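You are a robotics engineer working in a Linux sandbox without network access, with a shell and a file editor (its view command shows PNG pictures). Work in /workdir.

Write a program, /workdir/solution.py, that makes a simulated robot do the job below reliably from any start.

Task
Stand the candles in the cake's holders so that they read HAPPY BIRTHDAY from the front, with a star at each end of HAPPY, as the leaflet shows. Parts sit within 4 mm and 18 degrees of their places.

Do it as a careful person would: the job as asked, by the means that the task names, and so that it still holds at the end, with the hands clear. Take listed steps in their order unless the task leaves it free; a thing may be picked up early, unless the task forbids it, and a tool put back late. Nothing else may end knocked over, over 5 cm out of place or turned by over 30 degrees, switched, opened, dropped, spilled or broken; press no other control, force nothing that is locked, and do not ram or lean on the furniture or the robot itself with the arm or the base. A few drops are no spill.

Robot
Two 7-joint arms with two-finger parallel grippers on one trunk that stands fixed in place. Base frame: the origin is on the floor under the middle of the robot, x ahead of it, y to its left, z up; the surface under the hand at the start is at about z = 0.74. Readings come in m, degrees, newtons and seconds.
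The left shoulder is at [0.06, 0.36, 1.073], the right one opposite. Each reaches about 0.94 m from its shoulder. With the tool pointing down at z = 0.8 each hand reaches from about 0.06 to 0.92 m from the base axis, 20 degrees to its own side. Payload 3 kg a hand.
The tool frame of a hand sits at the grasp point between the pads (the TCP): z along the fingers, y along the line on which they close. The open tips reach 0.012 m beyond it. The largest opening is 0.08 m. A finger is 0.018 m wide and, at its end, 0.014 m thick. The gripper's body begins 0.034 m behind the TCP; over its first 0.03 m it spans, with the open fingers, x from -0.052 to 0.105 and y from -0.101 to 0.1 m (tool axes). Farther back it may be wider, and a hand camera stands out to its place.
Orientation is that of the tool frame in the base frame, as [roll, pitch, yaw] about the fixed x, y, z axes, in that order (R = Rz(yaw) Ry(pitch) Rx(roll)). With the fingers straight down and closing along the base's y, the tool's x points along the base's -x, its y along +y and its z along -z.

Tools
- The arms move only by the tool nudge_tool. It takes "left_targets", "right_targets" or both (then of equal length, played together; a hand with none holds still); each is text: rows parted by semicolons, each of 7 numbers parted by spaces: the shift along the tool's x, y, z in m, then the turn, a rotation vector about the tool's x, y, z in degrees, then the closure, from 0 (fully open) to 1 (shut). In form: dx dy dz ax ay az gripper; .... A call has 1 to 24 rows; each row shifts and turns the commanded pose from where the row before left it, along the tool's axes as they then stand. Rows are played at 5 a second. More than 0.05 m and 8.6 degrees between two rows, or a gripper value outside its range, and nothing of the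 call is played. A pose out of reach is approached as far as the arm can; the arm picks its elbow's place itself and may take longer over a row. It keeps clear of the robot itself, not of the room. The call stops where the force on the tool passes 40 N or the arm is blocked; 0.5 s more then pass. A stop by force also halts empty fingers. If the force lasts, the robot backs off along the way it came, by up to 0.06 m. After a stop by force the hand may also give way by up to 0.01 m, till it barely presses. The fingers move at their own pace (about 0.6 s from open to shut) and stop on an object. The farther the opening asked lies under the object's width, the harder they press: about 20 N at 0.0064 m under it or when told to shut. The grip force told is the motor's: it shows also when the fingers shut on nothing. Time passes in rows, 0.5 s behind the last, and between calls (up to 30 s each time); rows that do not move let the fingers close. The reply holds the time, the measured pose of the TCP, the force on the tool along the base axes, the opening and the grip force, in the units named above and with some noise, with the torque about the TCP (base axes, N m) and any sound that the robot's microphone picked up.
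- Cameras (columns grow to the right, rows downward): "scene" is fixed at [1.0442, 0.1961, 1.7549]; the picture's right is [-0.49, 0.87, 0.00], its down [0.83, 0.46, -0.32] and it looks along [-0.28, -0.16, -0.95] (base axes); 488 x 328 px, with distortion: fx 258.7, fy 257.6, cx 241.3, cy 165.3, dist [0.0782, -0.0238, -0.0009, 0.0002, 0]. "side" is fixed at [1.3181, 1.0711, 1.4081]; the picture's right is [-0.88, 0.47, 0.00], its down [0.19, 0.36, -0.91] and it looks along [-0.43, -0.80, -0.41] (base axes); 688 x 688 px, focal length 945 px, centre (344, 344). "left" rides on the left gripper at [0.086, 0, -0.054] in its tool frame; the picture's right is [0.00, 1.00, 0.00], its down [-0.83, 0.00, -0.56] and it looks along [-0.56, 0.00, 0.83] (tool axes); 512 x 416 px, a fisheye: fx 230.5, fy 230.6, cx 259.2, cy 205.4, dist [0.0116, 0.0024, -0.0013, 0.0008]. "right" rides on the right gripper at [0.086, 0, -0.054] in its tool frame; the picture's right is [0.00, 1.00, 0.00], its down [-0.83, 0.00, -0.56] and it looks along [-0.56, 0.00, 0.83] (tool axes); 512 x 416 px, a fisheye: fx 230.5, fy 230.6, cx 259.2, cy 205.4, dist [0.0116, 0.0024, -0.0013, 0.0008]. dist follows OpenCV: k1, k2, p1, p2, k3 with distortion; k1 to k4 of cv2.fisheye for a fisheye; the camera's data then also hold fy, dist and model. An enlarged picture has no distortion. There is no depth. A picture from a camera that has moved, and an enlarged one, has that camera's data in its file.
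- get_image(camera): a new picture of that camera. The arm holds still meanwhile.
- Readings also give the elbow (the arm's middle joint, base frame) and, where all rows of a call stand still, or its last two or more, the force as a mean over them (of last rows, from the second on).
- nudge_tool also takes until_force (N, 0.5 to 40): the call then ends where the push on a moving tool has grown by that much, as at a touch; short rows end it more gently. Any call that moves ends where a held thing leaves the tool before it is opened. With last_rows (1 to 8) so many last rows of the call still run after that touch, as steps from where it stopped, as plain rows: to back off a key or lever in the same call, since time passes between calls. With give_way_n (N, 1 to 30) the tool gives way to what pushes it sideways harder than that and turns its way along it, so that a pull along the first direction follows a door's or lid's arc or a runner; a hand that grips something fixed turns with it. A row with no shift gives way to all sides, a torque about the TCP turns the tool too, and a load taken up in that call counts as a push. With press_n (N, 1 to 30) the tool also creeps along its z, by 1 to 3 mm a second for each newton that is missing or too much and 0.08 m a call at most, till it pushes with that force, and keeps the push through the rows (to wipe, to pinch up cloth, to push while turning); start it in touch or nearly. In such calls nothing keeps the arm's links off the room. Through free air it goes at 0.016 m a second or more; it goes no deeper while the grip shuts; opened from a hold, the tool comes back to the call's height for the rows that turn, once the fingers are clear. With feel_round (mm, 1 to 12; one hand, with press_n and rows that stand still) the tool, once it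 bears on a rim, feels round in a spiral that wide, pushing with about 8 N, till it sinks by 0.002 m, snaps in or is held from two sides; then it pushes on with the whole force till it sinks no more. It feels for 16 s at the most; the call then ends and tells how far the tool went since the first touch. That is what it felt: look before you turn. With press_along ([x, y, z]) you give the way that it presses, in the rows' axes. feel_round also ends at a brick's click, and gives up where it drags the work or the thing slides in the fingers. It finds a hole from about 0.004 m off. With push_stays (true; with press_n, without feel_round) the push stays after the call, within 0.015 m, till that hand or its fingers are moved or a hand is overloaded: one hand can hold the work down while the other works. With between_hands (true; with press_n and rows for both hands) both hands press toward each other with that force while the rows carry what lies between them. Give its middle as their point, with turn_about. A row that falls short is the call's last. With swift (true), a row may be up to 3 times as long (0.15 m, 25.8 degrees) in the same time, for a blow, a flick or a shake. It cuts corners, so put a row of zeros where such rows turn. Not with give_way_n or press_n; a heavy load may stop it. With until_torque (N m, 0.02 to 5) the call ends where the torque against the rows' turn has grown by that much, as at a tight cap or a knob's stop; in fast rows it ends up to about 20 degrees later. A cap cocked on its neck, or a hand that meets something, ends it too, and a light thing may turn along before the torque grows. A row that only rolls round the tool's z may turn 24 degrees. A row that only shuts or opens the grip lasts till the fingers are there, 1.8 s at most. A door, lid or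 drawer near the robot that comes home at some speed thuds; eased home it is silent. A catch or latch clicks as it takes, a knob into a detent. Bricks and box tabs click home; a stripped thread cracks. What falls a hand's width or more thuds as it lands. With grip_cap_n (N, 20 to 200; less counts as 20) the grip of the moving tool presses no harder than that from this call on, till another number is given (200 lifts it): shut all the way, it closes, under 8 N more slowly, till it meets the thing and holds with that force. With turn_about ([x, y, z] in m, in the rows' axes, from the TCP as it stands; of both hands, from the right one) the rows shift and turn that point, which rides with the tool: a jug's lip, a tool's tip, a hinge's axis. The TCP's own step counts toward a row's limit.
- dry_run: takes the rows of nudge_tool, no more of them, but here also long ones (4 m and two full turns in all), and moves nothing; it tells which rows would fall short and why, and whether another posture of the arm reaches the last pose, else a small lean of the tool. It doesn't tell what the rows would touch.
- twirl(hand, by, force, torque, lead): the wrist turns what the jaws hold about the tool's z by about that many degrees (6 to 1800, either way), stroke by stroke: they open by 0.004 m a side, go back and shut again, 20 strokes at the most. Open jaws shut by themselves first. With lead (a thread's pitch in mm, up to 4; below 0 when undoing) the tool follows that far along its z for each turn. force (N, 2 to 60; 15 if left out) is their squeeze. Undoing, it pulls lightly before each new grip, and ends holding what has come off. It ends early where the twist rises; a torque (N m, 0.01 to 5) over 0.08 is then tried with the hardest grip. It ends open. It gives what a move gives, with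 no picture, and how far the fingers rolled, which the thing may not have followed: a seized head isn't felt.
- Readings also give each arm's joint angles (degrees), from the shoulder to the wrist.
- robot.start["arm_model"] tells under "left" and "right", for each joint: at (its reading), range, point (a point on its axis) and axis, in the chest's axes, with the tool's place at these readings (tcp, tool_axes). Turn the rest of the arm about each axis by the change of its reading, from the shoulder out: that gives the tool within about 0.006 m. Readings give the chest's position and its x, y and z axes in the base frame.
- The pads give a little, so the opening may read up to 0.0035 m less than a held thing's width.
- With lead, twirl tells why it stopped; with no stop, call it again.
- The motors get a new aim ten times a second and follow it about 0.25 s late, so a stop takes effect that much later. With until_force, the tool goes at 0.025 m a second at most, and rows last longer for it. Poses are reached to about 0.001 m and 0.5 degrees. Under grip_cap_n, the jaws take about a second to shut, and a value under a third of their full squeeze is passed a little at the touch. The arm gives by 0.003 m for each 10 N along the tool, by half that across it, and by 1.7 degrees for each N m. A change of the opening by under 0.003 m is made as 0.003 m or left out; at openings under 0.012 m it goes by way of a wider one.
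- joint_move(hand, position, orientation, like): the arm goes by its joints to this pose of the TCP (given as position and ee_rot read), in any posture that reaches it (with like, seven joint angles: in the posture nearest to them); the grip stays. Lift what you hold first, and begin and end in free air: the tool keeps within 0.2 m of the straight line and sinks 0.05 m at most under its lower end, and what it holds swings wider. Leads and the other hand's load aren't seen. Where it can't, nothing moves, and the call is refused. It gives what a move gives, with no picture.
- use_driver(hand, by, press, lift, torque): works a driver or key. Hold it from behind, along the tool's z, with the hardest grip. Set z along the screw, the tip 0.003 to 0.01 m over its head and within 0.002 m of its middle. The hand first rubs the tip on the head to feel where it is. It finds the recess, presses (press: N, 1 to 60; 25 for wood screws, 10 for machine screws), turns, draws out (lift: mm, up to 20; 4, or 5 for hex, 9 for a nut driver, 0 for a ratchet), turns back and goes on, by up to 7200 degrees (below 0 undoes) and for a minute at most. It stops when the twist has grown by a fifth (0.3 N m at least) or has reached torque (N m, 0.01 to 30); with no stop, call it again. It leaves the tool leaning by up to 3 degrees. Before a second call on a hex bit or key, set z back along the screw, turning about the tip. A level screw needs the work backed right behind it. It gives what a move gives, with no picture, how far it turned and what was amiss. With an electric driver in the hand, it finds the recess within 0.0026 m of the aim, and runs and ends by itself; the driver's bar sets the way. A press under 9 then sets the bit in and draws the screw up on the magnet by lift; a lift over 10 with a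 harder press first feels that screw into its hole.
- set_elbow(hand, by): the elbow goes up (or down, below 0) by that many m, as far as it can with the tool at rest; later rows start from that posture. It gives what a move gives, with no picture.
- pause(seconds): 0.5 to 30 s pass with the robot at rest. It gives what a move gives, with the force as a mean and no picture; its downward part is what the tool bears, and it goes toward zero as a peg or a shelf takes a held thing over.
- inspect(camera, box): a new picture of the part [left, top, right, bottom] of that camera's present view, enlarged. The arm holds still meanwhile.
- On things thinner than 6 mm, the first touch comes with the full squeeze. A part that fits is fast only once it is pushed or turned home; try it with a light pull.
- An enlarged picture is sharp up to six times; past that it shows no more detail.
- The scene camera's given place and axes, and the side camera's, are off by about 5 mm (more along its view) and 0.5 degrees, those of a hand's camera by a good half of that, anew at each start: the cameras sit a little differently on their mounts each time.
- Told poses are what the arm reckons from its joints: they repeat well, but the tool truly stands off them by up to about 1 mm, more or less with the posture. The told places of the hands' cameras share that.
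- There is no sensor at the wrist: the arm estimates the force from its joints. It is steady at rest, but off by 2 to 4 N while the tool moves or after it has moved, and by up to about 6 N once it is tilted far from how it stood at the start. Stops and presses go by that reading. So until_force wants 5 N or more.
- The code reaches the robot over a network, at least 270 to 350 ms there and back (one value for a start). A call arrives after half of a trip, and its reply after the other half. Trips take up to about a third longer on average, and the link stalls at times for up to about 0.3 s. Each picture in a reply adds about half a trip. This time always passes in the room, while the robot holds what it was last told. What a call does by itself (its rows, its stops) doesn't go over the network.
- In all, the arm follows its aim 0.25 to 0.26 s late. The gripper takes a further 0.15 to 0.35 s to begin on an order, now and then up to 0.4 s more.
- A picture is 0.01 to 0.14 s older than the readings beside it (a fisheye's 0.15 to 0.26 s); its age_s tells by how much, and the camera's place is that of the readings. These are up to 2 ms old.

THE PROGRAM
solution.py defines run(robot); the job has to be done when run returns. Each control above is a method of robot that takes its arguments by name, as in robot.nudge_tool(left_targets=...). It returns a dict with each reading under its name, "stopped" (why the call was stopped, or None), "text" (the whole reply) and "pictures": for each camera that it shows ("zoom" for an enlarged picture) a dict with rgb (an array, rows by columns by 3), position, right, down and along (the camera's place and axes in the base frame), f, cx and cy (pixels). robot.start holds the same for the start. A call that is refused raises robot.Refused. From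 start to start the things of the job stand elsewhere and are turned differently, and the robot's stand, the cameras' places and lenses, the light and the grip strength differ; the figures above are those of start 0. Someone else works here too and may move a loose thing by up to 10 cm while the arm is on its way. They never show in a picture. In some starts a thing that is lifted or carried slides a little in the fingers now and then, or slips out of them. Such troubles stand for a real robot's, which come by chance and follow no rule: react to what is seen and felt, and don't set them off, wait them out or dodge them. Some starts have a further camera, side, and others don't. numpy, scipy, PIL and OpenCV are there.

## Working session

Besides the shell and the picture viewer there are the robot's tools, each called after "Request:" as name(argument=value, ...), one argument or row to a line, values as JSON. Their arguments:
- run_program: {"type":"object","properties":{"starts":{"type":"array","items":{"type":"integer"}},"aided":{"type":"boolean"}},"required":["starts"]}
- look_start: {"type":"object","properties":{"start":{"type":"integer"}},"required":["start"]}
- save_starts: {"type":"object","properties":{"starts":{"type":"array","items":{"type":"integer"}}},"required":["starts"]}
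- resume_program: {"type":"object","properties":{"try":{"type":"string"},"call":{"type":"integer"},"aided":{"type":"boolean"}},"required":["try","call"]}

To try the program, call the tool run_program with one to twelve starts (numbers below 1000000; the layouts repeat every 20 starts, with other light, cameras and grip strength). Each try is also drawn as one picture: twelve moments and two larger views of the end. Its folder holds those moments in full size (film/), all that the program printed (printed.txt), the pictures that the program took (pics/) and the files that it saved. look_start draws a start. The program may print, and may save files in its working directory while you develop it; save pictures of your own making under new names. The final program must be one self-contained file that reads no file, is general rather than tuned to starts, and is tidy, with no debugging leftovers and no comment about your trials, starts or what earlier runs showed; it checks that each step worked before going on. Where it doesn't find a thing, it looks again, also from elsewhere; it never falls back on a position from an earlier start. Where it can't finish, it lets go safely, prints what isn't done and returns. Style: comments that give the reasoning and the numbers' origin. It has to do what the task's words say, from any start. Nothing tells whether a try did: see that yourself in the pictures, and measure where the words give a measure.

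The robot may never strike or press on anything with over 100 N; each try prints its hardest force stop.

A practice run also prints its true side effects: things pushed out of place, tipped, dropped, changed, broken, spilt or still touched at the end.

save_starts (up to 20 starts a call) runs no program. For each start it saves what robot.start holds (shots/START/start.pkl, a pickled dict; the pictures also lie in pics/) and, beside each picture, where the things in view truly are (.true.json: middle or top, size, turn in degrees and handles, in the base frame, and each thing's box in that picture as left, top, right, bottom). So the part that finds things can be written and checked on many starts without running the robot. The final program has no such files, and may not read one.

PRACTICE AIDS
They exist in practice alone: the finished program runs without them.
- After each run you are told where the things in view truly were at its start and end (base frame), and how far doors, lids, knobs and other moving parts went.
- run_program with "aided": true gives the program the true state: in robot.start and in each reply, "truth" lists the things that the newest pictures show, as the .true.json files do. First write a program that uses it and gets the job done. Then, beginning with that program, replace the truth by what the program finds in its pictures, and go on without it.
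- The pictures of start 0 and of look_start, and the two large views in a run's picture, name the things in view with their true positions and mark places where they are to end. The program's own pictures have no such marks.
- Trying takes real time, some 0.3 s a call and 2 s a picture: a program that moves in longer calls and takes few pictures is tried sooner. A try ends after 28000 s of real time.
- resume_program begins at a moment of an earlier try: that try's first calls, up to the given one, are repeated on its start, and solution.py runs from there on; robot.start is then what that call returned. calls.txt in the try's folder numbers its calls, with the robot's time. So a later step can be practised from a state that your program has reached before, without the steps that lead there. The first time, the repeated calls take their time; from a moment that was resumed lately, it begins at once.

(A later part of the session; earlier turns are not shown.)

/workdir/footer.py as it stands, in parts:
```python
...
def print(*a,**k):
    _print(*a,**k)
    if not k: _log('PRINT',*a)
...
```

```bash
cd /workdir; paste <(sed -n 48,66p runs/020_start401/calls.txt) <(sed -n 48,66p runs/021_start401/calls.txt); sed -n '/c4[0-9] /,/c60 /p' runs/021_start401/log.txt | cut -c1-190; python3 - <<'E'
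import glob
# sequences of calls between the last grip check and the look at the seated candle
for f in sorted(glob.glob('runs/020_*/calls.txt')):
    L=[l.split() for l in open(f)]
    s=''.join({'nudge_tool':'n','inspect':'i','get_image':'g'}[l[3]] for l in L)
    import re
    print(f.split('/')[1], [len(m) for m in re.findall(r'gingi(n+)i',s)])
E
```

```text
48 165.8 s inspect	48 157.5 s inspect
49 168.2 s nudge_tool	49 159.9 s nudge_tool
50 171.4 s nudge_tool	50 163.0 s nudge_tool
51 171.7 s get_image	51 163.4 s get_image
52 173.1 s inspect	52 164.6 s inspect
53 175.9 s nudge_tool	53 167.3 s nudge_tool
54 176.3 s get_image	54 167.7 s get_image
55 177.3 s inspect	55 169.0 s inspect
56 179.4 s nudge_tool	56 170.8 s nudge_tool
57 182.3 s nudge_tool	57 173.6 s nudge_tool
58 183.8 s nudge_tool	58 175.1 s nudge_tool
59 185.1 s nudge_tool	59 177.2 s nudge_tool
60 187.2 s nudge_tool	60 177.7 s inspect
61 187.6 s inspect	61 181.2 s nudge_tool
62 191.0 s nudge_tool	62 181.7 s inspect
63 191.4 s inspect	63 183.5 s nudge_tool
64 193.2 s nudge_tool	64 185.9 s nudge_tool
65 195.7 s nudge_tool	65 188.1 s nudge_tool
66 197.9 s nudge_tool	66 188.4 s inspect
 134.7 c40 read Rack True [612.4 -255.8 766.0 0.0 0.0 -0.3] 0.59 {0: 'Y 0.8 1', 1: 'H 0.6 0', 2: 'I 0.5 -0', 3: 'D 0.6 0', 4: 'T 0.5 -0', 5: 'A 0.9 1', 6: 'P 0.7 0', 7: '* 0.9 1'} pic 14
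 134.7 c40 LEG ('H', 'right', 'R1', 'C1', 0, np.float64(1.0))
 150.3 c44   find H 0.50 [-2.0 1.0 0.0 0.0 0.0 -0.1] err [0.2 1.4 0. ] yaw -0.2 tilt 0 pic 15
 155.0 c46   creep True [-0.2 1.1 0.0 -0.0 0.0 0.1] F [-0.3, -0.9, 2.9] str 0.4467 elb [0.2779, -0.3711, 1.3159]
 157.1 c48   take 0.51 [-1.7 -0.9 0.5 0.1 0.2 0.3] err [-0.1  1.4  0.6] yaw 0.1 tilt 0
 159.9 c49   creep True [0.4 1.1 1.0 -0.1 -0.2 -0.0] F [0.7, -2.1, 1.2] str 0.4433 elb [0.262, -0.3721, 1.3288]
 163.0 c51   stand 0.41 [3.7 0.2 0.0 0.0 0.0 -0.2]
 163.0 c52   grip askew 0.50 slid 0.50 firm 0.50 [-0.0 0.4 -0.2 0.1 0.1 0.0] err [-0.2  2.6  0. ] yaw 0.2 tilt 0 w 0.0075
 167.3 c54   stand 0.44 [-0.1 0.3 0.0 0.0 0.0 -0.1]
 167.3 c55   grip askew 0.51 slid 0.51 firm 0.51 [-0.1 -0.1 0.1 0.2 0.1 -0.1] err [-0.1  2.5 -0.3] yaw 0.1 tilt 1 w 0.0075
 173.6 c57   creep True [-0.9 0.6 -1.6 -0.4 0.0 -0.1] F [-3.1, -0.5, 2.6] str 0.5274 elb [0.285, -0.2969, 1.3009]
 177.2 c60   find H 0.55 [-0.2 0.6 0.0 0.0 0.0 -0.2] err [0.2 2.3 0. ] yaw -0.3 tilt 0 pic 21
020_start1430 [4, 4, 4, 4, 4, 4, 4, 4, 4, 4, 4, 4, 4, 4, 4, 4, 4]
020_start400 [4, 4, 4, 4, 4, 4, 4, 4, 4, 4, 4, 4, 4, 4, 4, 4]
020_start401 [5, 4, 5, 4, 4, 4, 4, 4, 4, 4, 5, 4, 4, 4, 4]
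020_start402 [4, 4, 4, 4, 4, 4, 4, 4, 4, 4, 4, 4, 4, 4, 4, 4]
020_start403 [4, 4, 4, 4, 4, 4, 4, 4, 4, 4, 4, 4, 4, 4, 4]
020_start404 [4, 4, 4, 4, 4, 4, 4, 4, 4, 4, 4, 4, 4, 4, 4, 4]
020_start405 [4, 4, 4, 4, 4, 4, 4, 4, 4, 4, 4, 4, 4, 4, 4]
020_start406 [4, 4, 4, 4, 4, 4, 4, 4, 4, 4, 4, 4, 4, 4, 4]
020_start407 [4, 4, 4, 4, 4, 4, 4, 4, 4, 4, 4, 4, 4, 4, 4]
020_start408 [4, 4, 4, 4, 4, 4, 4, 4, 4, 4, 4, 4, 4, 4, 4]
020_start410 [4, 4, 4, 4, 4, 4, 4, 4, 4, 4, 4, 4, 4, 4, 4, 4, 4]
020_start419 [4, 4, 4, 4, 4, 4, 4, 4, 4, 4, 4, 4, 4, 4, 4]
```

```bash
cd /workdir; cmp solution.py runs/020_start401/solution.py && echo "same clean build as in run 020"
```

```text
same clean build as in run 020
```

Request:
run_program(
  starts=[409,411,412,413,414,415,416,417,418,654321,999982,123450],
)

```text
start 409: the program ran to its end; ended at 683 s after 340 calls; force stops 0; side effects: none; picture: runs/022_start409/film.png
truly, at the start (base frame, m): birthday cake middle [0.625, 0.0, 0.779], turned 91.0 degrees; star candle middle [0.529, 0.282, 0.778], turned 90.0 degrees; letter h candle middle [0.578, -0.285, 0.778], turned 87.0 degrees; letter a candle middle [0.636, 0.213, 0.778], turned 90.0 degrees; letter p candle middle [0.635, -0.219, 0.778], turned 87.0 degrees; letter p candle middle [0.528, 0.214, 0.778], turned 90.0 degrees; letter y candle middle [0.524, -0.282, 0.778], turned 87.0 degrees; star candle middle [0.689, -0.222, 0.778], turned 87.0 degrees; letter b candle middle [0.69, 0.213, 0.778], turned 90.0 degrees; letter i candle middle [0.632, -0.287, 0.778], turned 87.0 degrees; letter r candle middle [0.582, 0.213, 0.778], turned 90.0 degrees; letter t candle middle [0.527, -0.214, 0.778], turned 87.0 degrees; letter h candle middle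 [0.637, 0.281, 0.778], turned 90.0 degrees; letter d candle middle [0.686, -0.29, 0.778], turned 87.0 degrees; letter a candle middle [0.581, -0.217, 0.778], turned 87.0 degrees; letter y candle middle [0.583, 0.282, 0.778], turned 90.0 degrees
truly, at the end (base frame, m): birthday cake middle [0.625, 0.0, 0.779], turned 91.0 degrees; star candle middle [0.593, 0.092, 0.83], turned 90.0 degrees; letter h candle middle [0.596, -0.062, 0.83], turned 91.0 degrees; letter a candle middle [0.652, 0.078, 0.83], turned 90.0 degrees; letter p candle middle [0.595, 0.0, 0.83], turned 91.0 degrees; letter p candle middle [0.595, 0.03, 0.83], turned 91.0 degrees; letter y candle middle [0.594, 0.061, 0.83], turned 91.0 degrees; star candle middle [0.597, -0.093, 0.83], turned 91.0 degrees; letter b candle middle [0.655, -0.108, 0.83], turned 91.0 degrees; letter i candle middle [0.654, -0.077, 0.83], turned 91.0 degrees; letter r candle middle [0.654, -0.046, 0.83], turned 91.0 degrees; letter t candle middle [0.653, -0.015, 0.83], turned 91.0 degrees; letter h candle middle [0.653, 0.016, 0.83], turned 91.0 degrees; letter d candle middle [0.653, 0.047, 0.83], turned 91.0 degrees; letter a candle middle [0.596, -0.031, 0.83], turned 91.0 degrees; letter y candle middle [0.651, 0.109, 0.83], turned 90.0 degrees
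The cake reads HAPPY BIRTHDAY.

start 411: the program ran to its end; ended at 670 s after 336 calls; force stops 0; side effects: none; picture: runs/022_start411/film.png
truly, at the start (base frame, m): birthday cake middle [0.573, -0.053, 0.779], turned 89.0 degrees; star candle middle [0.529, 0.24, 0.778], turned 90.0 degrees; letter h candle middle [0.582, -0.34, 0.778], turned 89.0 degrees; letter a candle middle [0.637, 0.172, 0.778], turned 90.0 degrees; letter p candle middle [0.638, -0.273, 0.778], turned 89.0 degrees; letter p candle middle [0.529, 0.172, 0.778], turned 90.0 degrees; letter y candle middle [0.528, -0.338, 0.778], turned 89.0 degrees; star candle middle [0.692, -0.274, 0.778], turned 89.0 degrees; letter b candle middle [0.691, 0.172, 0.778], turned 90.0 degrees; letter i candle middle [0.636, -0.341, 0.778], turned 89.0 degrees; letter r candle middle [0.583, 0.172, 0.778], turned 90.0 degrees; letter t candle middle [0.53, -0.27, 0.778], turned 89.0 degrees; letter h candle middle [0.637, 0.24, 0.778], turned 90.0 degrees; letter d candle middle [0.69, -0.342, 0.778], turned 89.0 degrees; letter a candle middle [0.584, -0.272, 0.778], turned 89.0 degrees; letter y candle middle [0.583, 0.24, 0.778], turned 90.0 degrees
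truly, at the end (base frame, m): birthday cake middle [0.573, -0.053, 0.779], turned 89.0 degrees; star candle middle [0.544, 0.041, 0.83], turned 89.0 degrees; letter h candle middle [0.542, -0.114, 0.83], turned 89.0 degrees; letter a candle middle [0.602, 0.024, 0.83], turned 89.0 degrees; letter p candle middle [0.543, -0.053, 0.83], turned 89.0 degrees; letter p candle middle [0.543, -0.021, 0.83], turned 90.0 degrees; letter y candle middle [0.543, 0.01, 0.83], turned 89.0 degrees; star candle middle [0.541, -0.145, 0.83], turned 89.0 degrees; letter b candle middle [0.599, -0.162, 0.83], turned 88.0 degrees; letter i candle middle [0.599, -0.131, 0.83], turned 89.0 degrees; letter r candle middle [0.6, -0.1, 0.83], turned 90.0 degrees; letter t candle middle [0.6, -0.069, 0.83], turned 89.0 degrees; letter h candle middle [0.601, -0.038, 0.83], turned 88.0 degrees; letter d candle middle [0.601, -0.007, 0.83], turned 89.0 degrees; letter a candle middle [0.542, -0.083, 0.83], turned 89.0 degrees; letter y candle middle [0.602, 0.055, 0.83], turned 89.0 degrees
The cake reads HAPPY BIRTHDAY.

start 412: the program ran to its end; ended at 694 s after 334 calls; force stops 0; side effects: none; picture: runs/022_start412/film.png
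truly, at the start (base frame, m): birthday cake middle [0.62, -0.091, 0.779], turned 90.0 degrees; star candle middle [0.574, 0.191, 0.778], turned 90.0 degrees; letter h candle middle [0.633, -0.39, 0.778], turned 90.0 degrees; letter a candle middle [0.683, 0.124, 0.778], turned 90.0 degrees; letter p candle middle [0.687, -0.322, 0.778], turned 90.0 degrees; letter p candle middle [0.575, 0.123, 0.778], turned 90.0 degrees; letter y candle middle [0.579, -0.39, 0.778], turned 90.0 degrees; star candle middle [0.741, -0.322, 0.778], turned 90.0 degrees; letter b candle middle [0.737, 0.124, 0.778], turned 90.0 degrees; letter i candle middle [0.687, -0.39, 0.778], turned 90.0 degrees; letter r candle middle [0.629, 0.123, 0.778], turned 90.0 degrees; letter t candle middle [0.579, -0.322, 0.778], turned 90.0 degrees; letter h candle middle [0.682, 0.192, 0.778], turned 90.0 degrees; letter d candle middle [0.741, -0.39, 0.778], turned 90.0 degrees; letter a candle middle [0.633, -0.322, 0.778], turned 90.0 degrees; letter y candle middle [0.628, 0.192, 0.778], turned 90.0 degrees
truly, at the end (base frame, m): birthday cake middle [0.62, -0.091, 0.779], turned 90.0 degrees; star candle middle [0.591, 0.003, 0.83], turned 89.0 degrees; letter h candle middle [0.59, -0.152, 0.83], turned 89.0 degrees; letter a candle middle [0.649, -0.013, 0.83], turned 89.0 degrees; letter p candle middle [0.591, -0.09, 0.83], turned 89.0 degrees; letter p candle middle [0.591, -0.059, 0.83], turned 90.0 degrees; letter y candle middle [0.591, -0.028, 0.83], turned 90.0 degrees; star candle middle [0.59, -0.183, 0.83], turned 89.0 degrees; letter b candle middle [0.648, -0.199, 0.83], turned 89.0 degrees; letter i candle middle [0.648, -0.168, 0.83], turned 89.0 degrees; letter r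 candle middle [0.648, -0.138, 0.83], turned 89.0 degrees; letter t candle middle [0.649, -0.106, 0.83], turned 90.0 degrees; letter h candle middle [0.649, -0.075, 0.83], turned 90.0 degrees; letter d candle middle [0.649, -0.044, 0.83], turned 89.0 degrees; letter a candle middle [0.59, -0.121, 0.83], turned 90.0 degrees; letter y candle middle [0.649, 0.018, 0.83], turned 90.0 degrees
The cake reads HAPPY BIRTHDAY.

start 413: the program ran to its end; ended at 679 s after 340 calls; force stops 0; side effects: none; picture: runs/022_start413/film.png
truly, at the start (base frame, m): birthday cake middle [0.601, -0.006, 0.779], turned 92.0 degrees; star candle middle [0.529, 0.29, 0.778], turned 90.0 degrees; letter h candle middle [0.583, -0.29, 0.778], turned 90.0 degrees; letter a candle middle [0.637, 0.222, 0.778], turned 90.0 degrees; letter p candle middle [0.637, -0.222, 0.778], turned 90.0 degrees; letter p candle middle [0.529, 0.222, 0.778], turned 90.0 degrees; letter y candle middle [0.529, -0.29, 0.778], turned 90.0 degrees; star candle middle [0.691, -0.222, 0.778], turned 90.0 degrees; letter b candle middle [0.691, 0.222, 0.778], turned 90.0 degrees; letter i candle middle [0.637, -0.29, 0.778], turned 90.0 degrees; letter r candle middle [0.583, 0.222, 0.778], turned 90.0 degrees; letter t candle middle [0.529, -0.222, 0.778], turned 90.0 degrees; letter h candle middle [0.637, 0.29, 0.778], turned 90.0 degrees; letter d candle middle [0.691, -0.29, 0.778], turned 90.0 degrees; letter a candle middle [0.583, -0.222, 0.778], turned 90.0 degrees; letter y candle middle [0.583, 0.29, 0.778], turned 90.0 degrees
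truly, at the end (base frame, m): birthday cake middle [0.601, -0.007, 0.779], turned 92.0 degrees; star candle middle [0.568, 0.086, 0.83], turned 92.0 degrees; letter h candle middle [0.573, -0.069, 0.83], turned 92.0 degrees; letter a candle middle [0.626, 0.072, 0.83], turned 92.0 degrees; letter p candle middle [0.571, -0.008, 0.83], turned 92.0 degrees; letter p candle middle [0.57, 0.024, 0.83], turned 91.0 degrees; letter y candle middle [0.569, 0.054, 0.83], turned 92.0 degrees; star candle middle [0.574, -0.101, 0.83], turned 92.0 degrees; letter b candle middle [0.633, -0.114, 0.83], turned 92.0 degrees; letter i candle middle [0.632, -0.083, 0.83], turned 92.0 degrees; letter r candle middle [0.63, -0.052, 0.83], turned 92.0 degrees; letter t candle middle [0.63, -0.021, 0.83], turned 92.0 degrees; letter h candle middle [0.628, 0.01, 0.83], turned 92.0 degrees; letter d candle middle [0.628, 0.041, 0.83], turned 91.0 degrees; letter a candle middle [0.572, -0.038, 0.83], turned 92.0 degrees; letter y candle middle [0.626, 0.103, 0.83], turned 91.0 degrees
The cake reads HAPPY BIRTHDAY.

start 414: the program ran to its end; ended at 680 s after 336 calls; force stops 0; side effects: none; picture: runs/022_start414/film.png
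truly, at the start (base frame, m): birthday cake middle [0.62, -0.091, 0.779], turned 93.0 degrees; star candle middle [0.529, 0.19, 0.778], turned 90.0 degrees; letter h candle middle [0.583, -0.39, 0.778], turned 90.0 degrees; letter a candle middle [0.637, 0.122, 0.778], turned 90.0 degrees; letter p candle middle [0.637, -0.322, 0.778], turned 90.0 degrees; letter p candle middle [0.529, 0.122, 0.778], turned 90.0 degrees; letter y candle middle [0.529, -0.39, 0.778], turned 90.0 degrees; star candle middle [0.691, -0.322, 0.778], turned 90.0 degrees; letter b candle middle [0.691, 0.122, 0.778], turned 90.0 degrees; letter i candle middle [0.637, -0.39, 0.778], turned 90.0 degrees; letter r candle middle [0.583, 0.122, 0.778], turned 90.0 degrees; letter t candle middle [0.529, -0.322, 0.778], turned 90.0 degrees; letter h candle middle [0.637, 0.19, 0.778], turned 90.0 degrees; letter d candle middle [0.691, -0.39, 0.778], turned 90.0 degrees; letter a candle middle [0.583, -0.322, 0.778], turned 90.0 degrees; letter y candle middle [0.583, 0.19, 0.778], turned 90.0 degrees
truly, at the end (base frame, m): birthday cake middle [0.62, -0.091, 0.779], turned 93.0 degrees; star candle middle [0.586, 0.0, 0.83], turned 92.0 degrees; letter h candle middle [0.593, -0.154, 0.83], turned 92.0 degrees; letter a candle middle [0.645, -0.013, 0.83], turned 92.0 degrees; letter p candle middle [0.591, -0.093, 0.83], turned 94.0 degrees; letter p candle middle [0.589, -0.062, 0.83], turned 93.0 degrees; letter y candle middle [0.587, -0.031, 0.83], turned 93.0 degrees; star candle middle [0.595, -0.185, 0.83], turned 92.0 degrees; letter b candle middle [0.653, -0.198, 0.83], turned 92.0 degrees; letter i candle middle [0.652, -0.167, 0.83], turned 92.0 degrees; letter r candle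 middle [0.65, -0.136, 0.83], turned 92.0 degrees; letter t candle middle [0.649, -0.106, 0.83], turned 93.0 degrees; letter h candle middle [0.648, -0.075, 0.83], turned 92.0 degrees; letter d candle middle [0.646, -0.044, 0.83], turned 94.0 degrees; letter a candle middle [0.592, -0.123, 0.83], turned 93.0 degrees; letter y candle middle [0.643, 0.018, 0.83], turned 92.0 degrees
The cake reads HAPPY BIRTHDAY.

start 415: the program ran to its end; ended at 679 s after 337 calls; force stops 0; side effects: none; picture: runs/022_start415/film.png
truly, at the start (base frame, m): birthday cake middle [0.577, 0.003, 0.779], turned 94.0 degrees; star candle middle [0.529, 0.29, 0.778], turned 90.0 degrees; letter h candle middle [0.583, -0.29, 0.778], turned 90.0 degrees; letter a candle middle [0.637, 0.222, 0.778], turned 90.0 degrees; letter p candle middle [0.637, -0.222, 0.778], turned 90.0 degrees; letter p candle middle [0.529, 0.222, 0.778], turned 90.0 degrees; letter y candle middle [0.529, -0.29, 0.778], turned 90.0 degrees; star candle middle [0.691, -0.222, 0.778], turned 90.0 degrees; letter b candle middle [0.691, 0.222, 0.778], turned 90.0 degrees; letter i candle middle [0.637, -0.29, 0.778], turned 90.0 degrees; letter r candle middle [0.583, 0.222, 0.778], turned 90.0 degrees; letter t candle middle [0.529, -0.222, 0.778], turned 90.0 degrees; letter h candle middle [0.637, 0.29, 0.778], turned 90.0 degrees; letter d candle middle [0.691, -0.29, 0.778], turned 90.0 degrees; letter a candle middle [0.583, -0.222, 0.778], turned 90.0 degrees; letter y candle middle [0.583, 0.29, 0.778], turned 90.0 degrees
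truly, at the end (base frame, m): birthday cake middle [0.577, 0.004, 0.779], turned 94.0 degrees; star candle middle [0.54, 0.094, 0.83], turned 94.0 degrees; letter h candle middle [0.551, -0.06, 0.83], turned 94.0 degrees; letter a candle middle [0.599, 0.083, 0.83], turned 94.0 degrees; letter p candle middle [0.547, 0.001, 0.83], turned 94.0 degrees; letter p candle middle [0.545, 0.032, 0.83], turned 94.0 degrees; letter y candle middle [0.543, 0.063, 0.83], turned 94.0 degrees; star candle middle [0.553, -0.091, 0.83], turned 94.0 degrees; letter b candle middle [0.612, -0.103, 0.83], turned 94.0 degrees; letter i candle middle [0.609, -0.072, 0.83], turned 94.0 degrees; letter r candle middle [0.608, -0.041, 0.83], turned 93.0 degrees; letter t candle middle [0.606, -0.01, 0.83], turned 94.0 degrees; letter h candle middle [0.603, 0.021, 0.83], turned 93.0 degrees; letter d candle middle [0.601, 0.052, 0.83], turned 94.0 degrees; letter a candle middle [0.549, -0.029, 0.83], turned 94.0 degrees; letter y candle middle [0.597, 0.114, 0.83], turned 94.0 degrees
The cake reads HAPPY BIRTHDAY.

start 416: the program ran to its end; ended at 692 s after 337 calls; force stops 0; side effects: none; picture: runs/022_start416/film.png
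truly, at the start (base frame, m): birthday cake middle [0.714, 0.044, 0.779], turned 92.0 degrees; star candle middle [0.629, 0.34, 0.778], turned 90.0 degrees; letter h candle middle [0.683, -0.24, 0.778], turned 90.0 degrees; letter a candle middle [0.737, 0.272, 0.778], turned 90.0 degrees; letter p candle middle [0.737, -0.172, 0.778], turned 90.0 degrees; letter p candle middle [0.629, 0.272, 0.778], turned 90.0 degrees; letter y candle middle [0.629, -0.24, 0.778], turned 90.0 degrees; star candle middle [0.791, -0.172, 0.778], turned 90.0 degrees; letter b candle middle [0.791, 0.272, 0.778], turned 90.0 degrees; letter i candle middle [0.737, -0.24, 0.778], turned 90.0 degrees; letter r candle middle [0.683, 0.272, 0.778], turned 90.0 degrees; letter t candle middle [0.629, -0.172, 0.778], turned 90.0 degrees; letter h candle middle [0.737, 0.34, 0.778], turned 90.0 degrees; letter d candle middle [0.791, -0.24, 0.778], turned 90.0 degrees; letter a candle middle [0.683, -0.172, 0.778], turned 90.0 degrees; letter y candle middle [0.683, 0.34, 0.778], turned 90.0 degrees
truly, at the end (base frame, m): birthday cake middle [0.714, 0.044, 0.779], turned 92.0 degrees; star candle middle [0.682, 0.136, 0.83], turned 92.0 degrees; letter h candle middle [0.686, -0.019, 0.83], turned 92.0 degrees; letter a candle middle [0.74, 0.123, 0.83], turned 92.0 degrees; letter p candle middle [0.684, 0.043, 0.83], turned 92.0 degrees; letter p candle middle [0.683, 0.074, 0.83], turned 93.0 degrees; letter y candle middle [0.682, 0.105, 0.83], turned 93.0 degrees; star candle middle [0.687, -0.05, 0.83], turned 92.0 degrees; letter b candle middle [0.746, -0.064, 0.83], turned 92.0 degrees; letter i candle middle [0.745, -0.033, 0.83], turned 92.0 degrees; letter r candle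 middle [0.744, -0.001, 0.83], turned 93.0 degrees; letter t candle middle [0.743, 0.029, 0.83], turned 93.0 degrees; letter h candle middle [0.742, 0.061, 0.83], turned 92.0 degrees; letter d candle middle [0.741, 0.091, 0.83], turned 92.0 degrees; letter a candle middle [0.685, 0.013, 0.83], turned 92.0 degrees; letter y candle middle [0.739, 0.154, 0.83], turned 92.0 degrees
The cake reads HAPPY BIRTHDAY.

start 417: the program ran to its end; ended at 683 s after 337 calls; force stops 0; side effects: none; picture: runs/022_start417/film.png
truly, at the start (base frame, m): birthday cake middle [0.686, 0.045, 0.779], turned 87.0 degrees; star candle middle [0.629, 0.34, 0.778], turned 90.0 degrees; letter h candle middle [0.683, -0.24, 0.778], turned 90.0 degrees; letter a candle middle [0.737, 0.272, 0.778], turned 90.0 degrees; letter p candle middle [0.737, -0.172, 0.778], turned 90.0 degrees; letter p candle middle [0.629, 0.272, 0.778], turned 90.0 degrees; letter y candle middle [0.629, -0.24, 0.778], turned 90.0 degrees; star candle middle [0.791, -0.172, 0.778], turned 90.0 degrees; letter b candle middle [0.791, 0.272, 0.778], turned 90.0 degrees; letter i candle middle [0.737, -0.24, 0.778], turned 90.0 degrees; letter r candle middle [0.683, 0.272, 0.778], turned 90.0 degrees; letter t candle middle [0.629, -0.172, 0.778], turned 90.0 degrees; letter h candle middle [0.737, 0.34, 0.778], turned 90.0 degrees; letter d candle middle [0.791, -0.24, 0.778], turned 90.0 degrees; letter a candle middle [0.683, -0.172, 0.778], turned 90.0 degrees; letter y candle middle [0.683, 0.34, 0.778], turned 90.0 degrees
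truly, at the end (base frame, m): birthday cake middle [0.686, 0.045, 0.779], turned 87.0 degrees; star candle middle [0.66, 0.139, 0.83], turned 88.0 degrees; letter h candle middle [0.653, -0.015, 0.83], turned 88.0 degrees; letter a candle middle [0.717, 0.121, 0.83], turned 88.0 degrees; letter p candle middle [0.656, 0.047, 0.83], turned 87.0 degrees; letter p candle middle [0.657, 0.077, 0.83], turned 88.0 degrees; letter y candle middle [0.659, 0.108, 0.83], turned 87.0 degrees; star candle middle [0.651, -0.046, 0.83], turned 87.0 degrees; letter b candle middle [0.708, -0.064, 0.83], turned 88.0 degrees; letter i candle middle [0.71, -0.033, 0.83], turned 87.0 degrees; letter r candle middle [0.711, -0.002, 0.83], turned 87.0 degrees; letter t candle middle [0.713, 0.028, 0.83], turned 88.0 degrees; letter h candle middle [0.714, 0.059, 0.83], turned 86.0 degrees; letter d candle middle [0.716, 0.09, 0.83], turned 88.0 degrees; letter a candle middle [0.654, 0.016, 0.83], turned 87.0 degrees; letter y candle middle [0.718, 0.152, 0.83], turned 87.0 degrees
The cake reads HAPPY BIRTHDAY.

start 418: the program ran to its end; ended at 694 s after 337 calls; force stops 0; side effects: none; picture: runs/022_start418/film.png
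truly, at the start (base frame, m): birthday cake middle [0.625, -0.04, 0.779], turned 91.0 degrees; star candle middle [0.529, 0.24, 0.778], turned 90.0 degrees; letter h candle middle [0.578, -0.333, 0.778], turned 89.0 degrees; letter a candle middle [0.637, 0.172, 0.778], turned 90.0 degrees; letter p candle middle [0.634, -0.266, 0.778], turned 89.0 degrees; letter p candle middle [0.529, 0.172, 0.778], turned 90.0 degrees; letter y candle middle [0.524, -0.331, 0.778], turned 89.0 degrees; star candle middle [0.688, -0.267, 0.778], turned 89.0 degrees; letter b candle middle [0.691, 0.172, 0.778], turned 90.0 degrees; letter i candle middle [0.632, -0.334, 0.778], turned 89.0 degrees; letter r candle middle [0.583, 0.172, 0.778], turned 90.0 degrees; letter t candle middle [0.526, -0.263, 0.778], turned 89.0 degrees; letter h candle middle [0.637, 0.24, 0.778], turned 90.0 degrees; letter d candle middle [0.686, -0.335, 0.778], turned 89.0 degrees; letter a candle middle [0.58, -0.264, 0.778], turned 89.0 degrees; letter y candle middle [0.583, 0.24, 0.778], turned 90.0 degrees
truly, at the end (base frame, m): birthday cake middle [0.624, -0.04, 0.779], turned 91.0 degrees; star candle middle [0.592, 0.052, 0.83], turned 91.0 degrees; letter h candle middle [0.596, -0.102, 0.83], turned 91.0 degrees; letter a candle middle [0.65, 0.038, 0.83], turned 91.0 degrees; letter p candle middle [0.594, -0.041, 0.83], turned 91.0 degrees; letter p candle middle [0.594, -0.01, 0.83], turned 91.0 degrees; letter y candle middle [0.593, 0.021, 0.83], turned 92.0 degrees; star candle middle [0.597, -0.133, 0.83], turned 91.0 degrees; letter b candle middle [0.655, -0.148, 0.83], turned 91.0 degrees; letter i candle middle [0.654, -0.117, 0.83], turned 92.0 degrees; letter r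 candle middle [0.654, -0.086, 0.83], turned 92.0 degrees; letter t candle middle [0.653, -0.055, 0.83], turned 91.0 degrees; letter h candle middle [0.652, -0.024, 0.83], turned 91.0 degrees; letter d candle middle [0.651, 0.007, 0.83], turned 91.0 degrees; letter a candle middle [0.595, -0.072, 0.83], turned 91.0 degrees; letter y candle middle [0.65, 0.069, 0.83], turned 91.0 degrees
The cake reads HAPPY BIRTHDAY.

start 654321: the program ran to its end; ended at 680 s after 337 calls; force stops 0; side effects: none; picture: runs/022_start654321/film.png
truly, at the start (base frame, m): birthday cake middle [0.623, 0.001, 0.779], turned 92.0 degrees; star candle middle [0.529, 0.29, 0.778], turned 90.0 degrees; letter h candle middle [0.583, -0.29, 0.778], turned 90.0 degrees; letter a candle middle [0.637, 0.222, 0.778], turned 90.0 degrees; letter p candle middle [0.637, -0.222, 0.778], turned 90.0 degrees; letter p candle middle [0.529, 0.222, 0.778], turned 90.0 degrees; letter y candle middle [0.529, -0.29, 0.778], turned 90.0 degrees; star candle middle [0.691, -0.222, 0.778], turned 90.0 degrees; letter b candle middle [0.691, 0.222, 0.778], turned 90.0 degrees; letter i candle middle [0.637, -0.29, 0.778], turned 90.0 degrees; letter r candle middle [0.583, 0.222, 0.778], turned 90.0 degrees; letter t candle middle [0.529, -0.222, 0.778], turned 90.0 degrees; letter h candle middle [0.637, 0.29, 0.778], turned 90.0 degrees; letter d candle middle [0.691, -0.29, 0.778], turned 90.0 degrees; letter a candle middle [0.583, -0.222, 0.778], turned 90.0 degrees; letter y candle middle [0.583, 0.29, 0.778], turned 90.0 degrees
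truly, at the end (base frame, m): birthday cake middle [0.623, 0.001, 0.779], turned 92.0 degrees; star candle middle [0.59, 0.092, 0.83], turned 92.0 degrees; letter h candle middle [0.596, -0.062, 0.83], turned 92.0 degrees; letter a candle middle [0.648, 0.079, 0.83], turned 93.0 degrees; letter p candle middle [0.593, -0.001, 0.83], turned 92.0 degrees; letter p candle middle [0.592, 0.03, 0.83], turned 92.0 degrees; letter y candle middle [0.591, 0.061, 0.83], turned 92.0 degrees; star candle middle [0.597, -0.093, 0.83], turned 93.0 degrees; letter b candle middle [0.655, -0.106, 0.83], turned 92.0 degrees; letter i candle middle [0.654, -0.075, 0.83], turned 93.0 degrees; letter r candle middle [0.653, -0.045, 0.83], turned 92.0 degrees; letter t candle middle [0.652, -0.014, 0.83], turned 92.0 degrees; letter h candle middle [0.65, 0.017, 0.83], turned 92.0 degrees; letter d candle middle [0.649, 0.048, 0.83], turned 92.0 degrees; letter a candle middle [0.594, -0.031, 0.83], turned 92.0 degrees; letter y candle middle [0.647, 0.11, 0.83], turned 92.0 degrees
The cake reads HAPPY BIRTHDAY.

start 999982: the program ran to its end; ended at 725 s after 355 calls; force stops 0; side effects: none; picture: runs/022_start999982/film.png
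truly, at the start (base frame, m): birthday cake middle [0.731, 0.102, 0.779], turned 86.0 degrees; star candle middle [0.623, 0.389, 0.778], turned 92.0 degrees; letter h candle middle [0.683, -0.19, 0.778], turned 90.0 degrees; letter a candle middle [0.733, 0.324, 0.778], turned 92.0 degrees; letter p candle middle [0.737, -0.122, 0.778], turned 90.0 degrees; letter p candle middle [0.625, 0.321, 0.778], turned 92.0 degrees; letter y candle middle [0.629, -0.19, 0.778], turned 90.0 degrees; star candle middle [0.791, -0.122, 0.778], turned 90.0 degrees; letter b candle middle [0.787, 0.325, 0.778], turned 92.0 degrees; letter i candle middle [0.737, -0.19, 0.778], turned 90.0 degrees; letter r candle middle [0.679, 0.322, 0.778], turned 92.0 degrees; letter t candle middle [0.629, -0.122, 0.778], turned 90.0 degrees; letter h candle middle [0.731, 0.392, 0.778], turned 92.0 degrees; letter d candle middle [0.791, -0.19, 0.778], turned 90.0 degrees; letter a candle middle [0.683, -0.122, 0.778], turned 90.0 degrees; letter y candle middle [0.677, 0.39, 0.778], turned 92.0 degrees
truly, at the end (base frame, m): birthday cake middle [0.731, 0.103, 0.779], turned 86.0 degrees; star candle middle [0.708, 0.197, 0.83], turned 86.0 degrees; letter h candle middle [0.697, 0.043, 0.83], turned 86.0 degrees; letter a candle middle [0.765, 0.178, 0.83], turned 86.0 degrees; letter p candle middle [0.701, 0.105, 0.83], turned 86.0 degrees; letter p candle middle [0.704, 0.136, 0.83], turned 86.0 degrees; letter y candle middle [0.705, 0.167, 0.83], turned 86.0 degrees; star candle middle [0.695, 0.012, 0.83], turned 86.0 degrees; letter b candle middle [0.751, -0.007, 0.83], turned 86.0 degrees; letter i candle middle [0.753, 0.023, 0.83], turned 86.0 degrees; letter r candle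 middle [0.756, 0.054, 0.83], turned 86.0 degrees; letter t candle middle [0.758, 0.085, 0.83], turned 86.0 degrees; letter h candle middle [0.76, 0.116, 0.83], turned 86.0 degrees; letter d candle middle [0.762, 0.147, 0.83], turned 86.0 degrees; letter a candle middle [0.699, 0.074, 0.83], turned 85.0 degrees; letter y candle middle [0.767, 0.209, 0.83], turned 86.0 degrees
The cake reads HAPPY BIRTHDAY.

start 123450: the program ran to its end; ended at 767 s after 375 calls; force stops 0; side effects: none; picture: runs/022_start123450/film.png
truly, at the start (base frame, m): birthday cake middle [0.765, -0.061, 0.779], turned 91.0 degrees; star candle middle [0.679, 0.24, 0.778], turned 90.0 degrees; letter h candle middle [0.733, -0.34, 0.778], turned 90.0 degrees; letter a candle middle [0.787, 0.172, 0.778], turned 90.0 degrees; letter p candle middle [0.787, -0.272, 0.778], turned 90.0 degrees; letter p candle middle [0.679, 0.172, 0.778], turned 90.0 degrees; letter y candle middle [0.679, -0.34, 0.778], turned 90.0 degrees; star candle middle [0.841, -0.272, 0.778], turned 90.0 degrees; letter b candle middle [0.841, 0.172, 0.778], turned 90.0 degrees; letter i candle middle [0.787, -0.34, 0.778], turned 90.0 degrees; letter r candle middle [0.733, 0.172, 0.778], turned 90.0 degrees; letter t candle middle [0.679, -0.272, 0.778], turned 90.0 degrees; letter h candle middle [0.787, 0.24, 0.778], turned 90.0 degrees; letter d candle middle [0.841, -0.34, 0.778], turned 90.0 degrees; letter a candle middle [0.733, -0.272, 0.778], turned 90.0 degrees; letter y candle middle [0.733, 0.24, 0.778], turned 90.0 degrees
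truly, at the end (base frame, m): birthday cake middle [0.765, -0.061, 0.779], turned 91.0 degrees; star candle middle [0.734, 0.031, 0.83], turned 91.0 degrees; letter h candle middle [0.736, -0.124, 0.83], turned 91.0 degrees; letter a candle middle [0.792, 0.017, 0.83], turned 91.0 degrees; letter p candle middle [0.735, -0.062, 0.83], turned 91.0 degrees; letter p candle middle [0.735, -0.031, 0.83], turned 92.0 degrees; letter y candle middle [0.734, 0.0, 0.83], turned 91.0 degrees; star candle middle [0.737, -0.154, 0.83], turned 91.0 degrees; letter b candle middle [0.795, -0.169, 0.83], turned 91.0 degrees; letter i candle middle [0.794, -0.138, 0.83], turned 91.0 degrees; letter r candle middle [0.794, -0.108, 0.83], turned 90.0 degrees; letter t candle middle [0.793, -0.076, 0.83], turned 91.0 degrees; letter h candle middle [0.792, -0.045, 0.83], turned 91.0 degrees; letter d candle middle [0.792, -0.014, 0.83], turned 90.0 degrees; letter a candle middle [0.736, -0.093, 0.83], turned 91.0 degrees; letter y candle middle [0.791, 0.048, 0.83], turned 91.0 degrees
The cake reads HAPPY BIRTHDAY.
```

```bash
cd /workdir; cat > my/measure.py <<'E'
import numpy as np
# true end places (mm, degrees): cake, then * H A P P Y * B I R T H D A Y in the order reported; all candles at z = 830
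D={
409:"625 0 91|593 92 90|596 -62 91|652 78 90|595 0 91|595 30 91|594 61 91|597 -93 91|655 -108 91|654 -77 91|654 -46 91|653 -15 91|653 16 91|653 47 91|596 -31 91|651 109 90",
411:"573 -53 89|544 41 89|542 -114 89|602 24 89|543 -53 89|543 -21 90|543 10 89|541 -145 89|599 -162 88|599 -131 89|600 -100 90|600 -69 89|601 -38 88|601 -7 89|542 -83 89|602 55 89",
412:"620 -91 90|591 3 89|590 -152 89|649 -13 89|591 -90 89|591 -59 90|591 -28 90|590 -183 89|648 -199 89|648 -168 89|648 -138 89|649 -106 90|649 -75 90|649 -44 89|590 -121 90|649 18 90",
413:"601 -7 92|568 86 92|573 -69 92|626 72 92|571 -8 92|570 24 91|569 54 92|574 -101 92|633 -114 92|632 -83 92|630 -52 92|630 -21 92|628 10 92|628 41 91|572 -38 92|626 103 91",
414:"620 -91 93|586 0 92|593 -154 92|645 -13 92|591 -93 94|589 -62 93|587 -31 93|595 -185 92|653 -198 92|652 -167 92|650 -136 92|649 -106 93|648 -75 92|646 -44 94|592 -123 93|643 18 92",
415:"577 4 94|540 94 94|551 -60 94|599 83 94|547 1 94|545 32 94|543 63 94|553 -91 94|612 -103 94|609 -72 94|608 -41 93|606 -10 94|603 21 93|601 52 94|549 -29 94|597 114 94",
416:"714 44 92|682 136 92|686 -19 92|740 123 92|684 43 92|683 74 93|682 105 93|687 -50 92|746 -64 92|745 -33 92|744 -1 93|743 29 93|742 61 92|741 91 92|685 13 92|739 154 92",
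417:"686 45 87|660 139 88|653 -15 88|717 121 88|656 47 87|657 77 88|659 108 87|651 -46 87|708 -64 88|710 -33 87|711 -2 87|713 28 88|714 59 86|716 90 88|654 16 87|718 152 87",
418:"624 -40 91|592 52 91|596 -102 91|650 38 91|594 -41 91|594 -10 91|593 21 92|597 -133 91|655 -148 91|654 -117 92|654 -86 92|653 -55 91|652 -24 91|651 7 91|595 -72 91|650 69 91",
654321:"623 1 92|590 92 92|596 -62 92|648 79 93|593 -1 92|592 30 92|591 61 92|597 -93 93|655 -106 92|654 -75 93|653 -45 92|652 -14 92|650 17 92|649 48 92|594 -31 92|647 110 92",
999982:"731 103 86|708 197 86|697 43 86|765 178 86|701 105 86|704 136 86|705 167 86|695 12 86|751 -7 86|753 23 86|756 54 86|758 85 86|760 116 86|762 147 86|699 74 85|767 209 86",
123450:"765 -61 91|734 31 91|736 -124 91|792 17 91|735 -62 91|735 -31 92|734 0 91|737 -154 91|795 -169 91|794 -138 91|794 -108 90|793 -76 91|792 -45 91|792 -14 90|736 -93 91|791 48 91"}
K="*HAPPY*BIRTHDAY"; S=np.array([(-30,(i-3)*31) for i in range(7)]+[(28,(i-3.5)*31) for i in range(8)])
for s,t in D.items():
    a=np.array([r.split() for r in t.split('|')],float); c,p=a[0],a[1:]; w=np.radians(c[2]-90)
    L=(p[:,:2]-c[:2])@np.array([[np.cos(w),-np.sin(w)],[np.sin(w),np.cos(w)]])
    d=np.linalg.norm(S[:,None]-L,axis=2); print(s,''.join(K[i] for i in d.argmin(1)),'worst %.1f mm, %.0f deg'%(d.min(1).max(),abs(p[:,2]-c[2]).max()))
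E
python3 my/measure.py; cmp solution.py runs/022_start123450/solution.py && echo final-is-tested-build; ls runs/022_start123450/pics | tail -4; cat runs/022_*/printed.txt | sort | uniq -c
python3 - <<'E'
import glob,cv2,numpy as np
ims=[]
for s in (409,415,999982,123450):
    f=sorted(glob.glob(f'/workdir/runs/022_start{s}/pics/*.png'))[-1]; im=cv2.imread(f); ims.append(cv2.resize(im,(600,600)))
cv2.imwrite('/workdir/my/final_four.png',np.vstack([np.hstack(ims[:2]),np.hstack(ims[2:])]))
E
```

```text
409 *HAPPY*BIRTHDAY worst 0.8 mm, 1 deg
411 *HAPPY*BIRTHDAY worst 1.2 mm, 1 deg
412 *HAPPY*BIRTHDAY worst 1.4 mm, 1 deg
413 *HAPPY*BIRTHDAY worst 1.1 mm, 1 deg
414 *HAPPY*BIRTHDAY worst 1.4 mm, 1 deg
415 *HAPPY*BIRTHDAY worst 1.5 mm, 1 deg
416 *HAPPY*BIRTHDAY worst 1.2 mm, 1 deg
417 *HAPPY*BIRTHDAY worst 1.6 mm, 1 deg
418 *HAPPY*BIRTHDAY worst 1.5 mm, 1 deg
654321 *HAPPY*BIRTHDAY worst 1.0 mm, 1 deg
999982 *HAPPY*BIRTHDAY worst 1.0 mm, 1 deg
123450 *HAPPY*BIRTHDAY worst 1.0 mm, 1 deg
final-is-tested-build
416_zoom.json
416_zoom.png
419_zoom.json
419_zoom.png
     12 The cake reads HAPPY BIRTHDAY.
```

View /workdir/my/final_four.png

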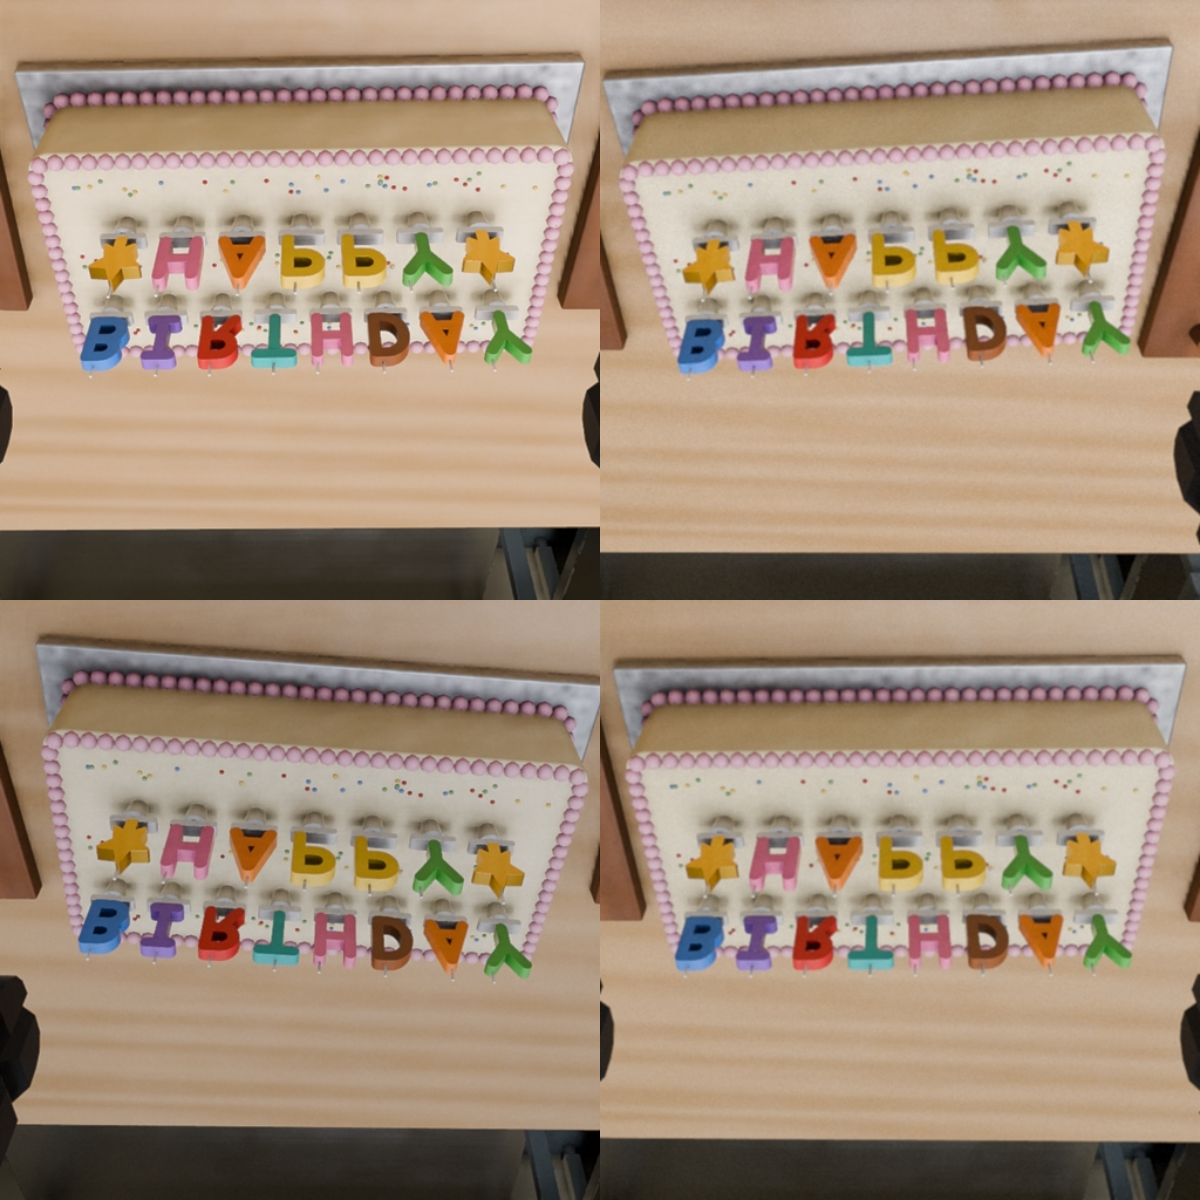

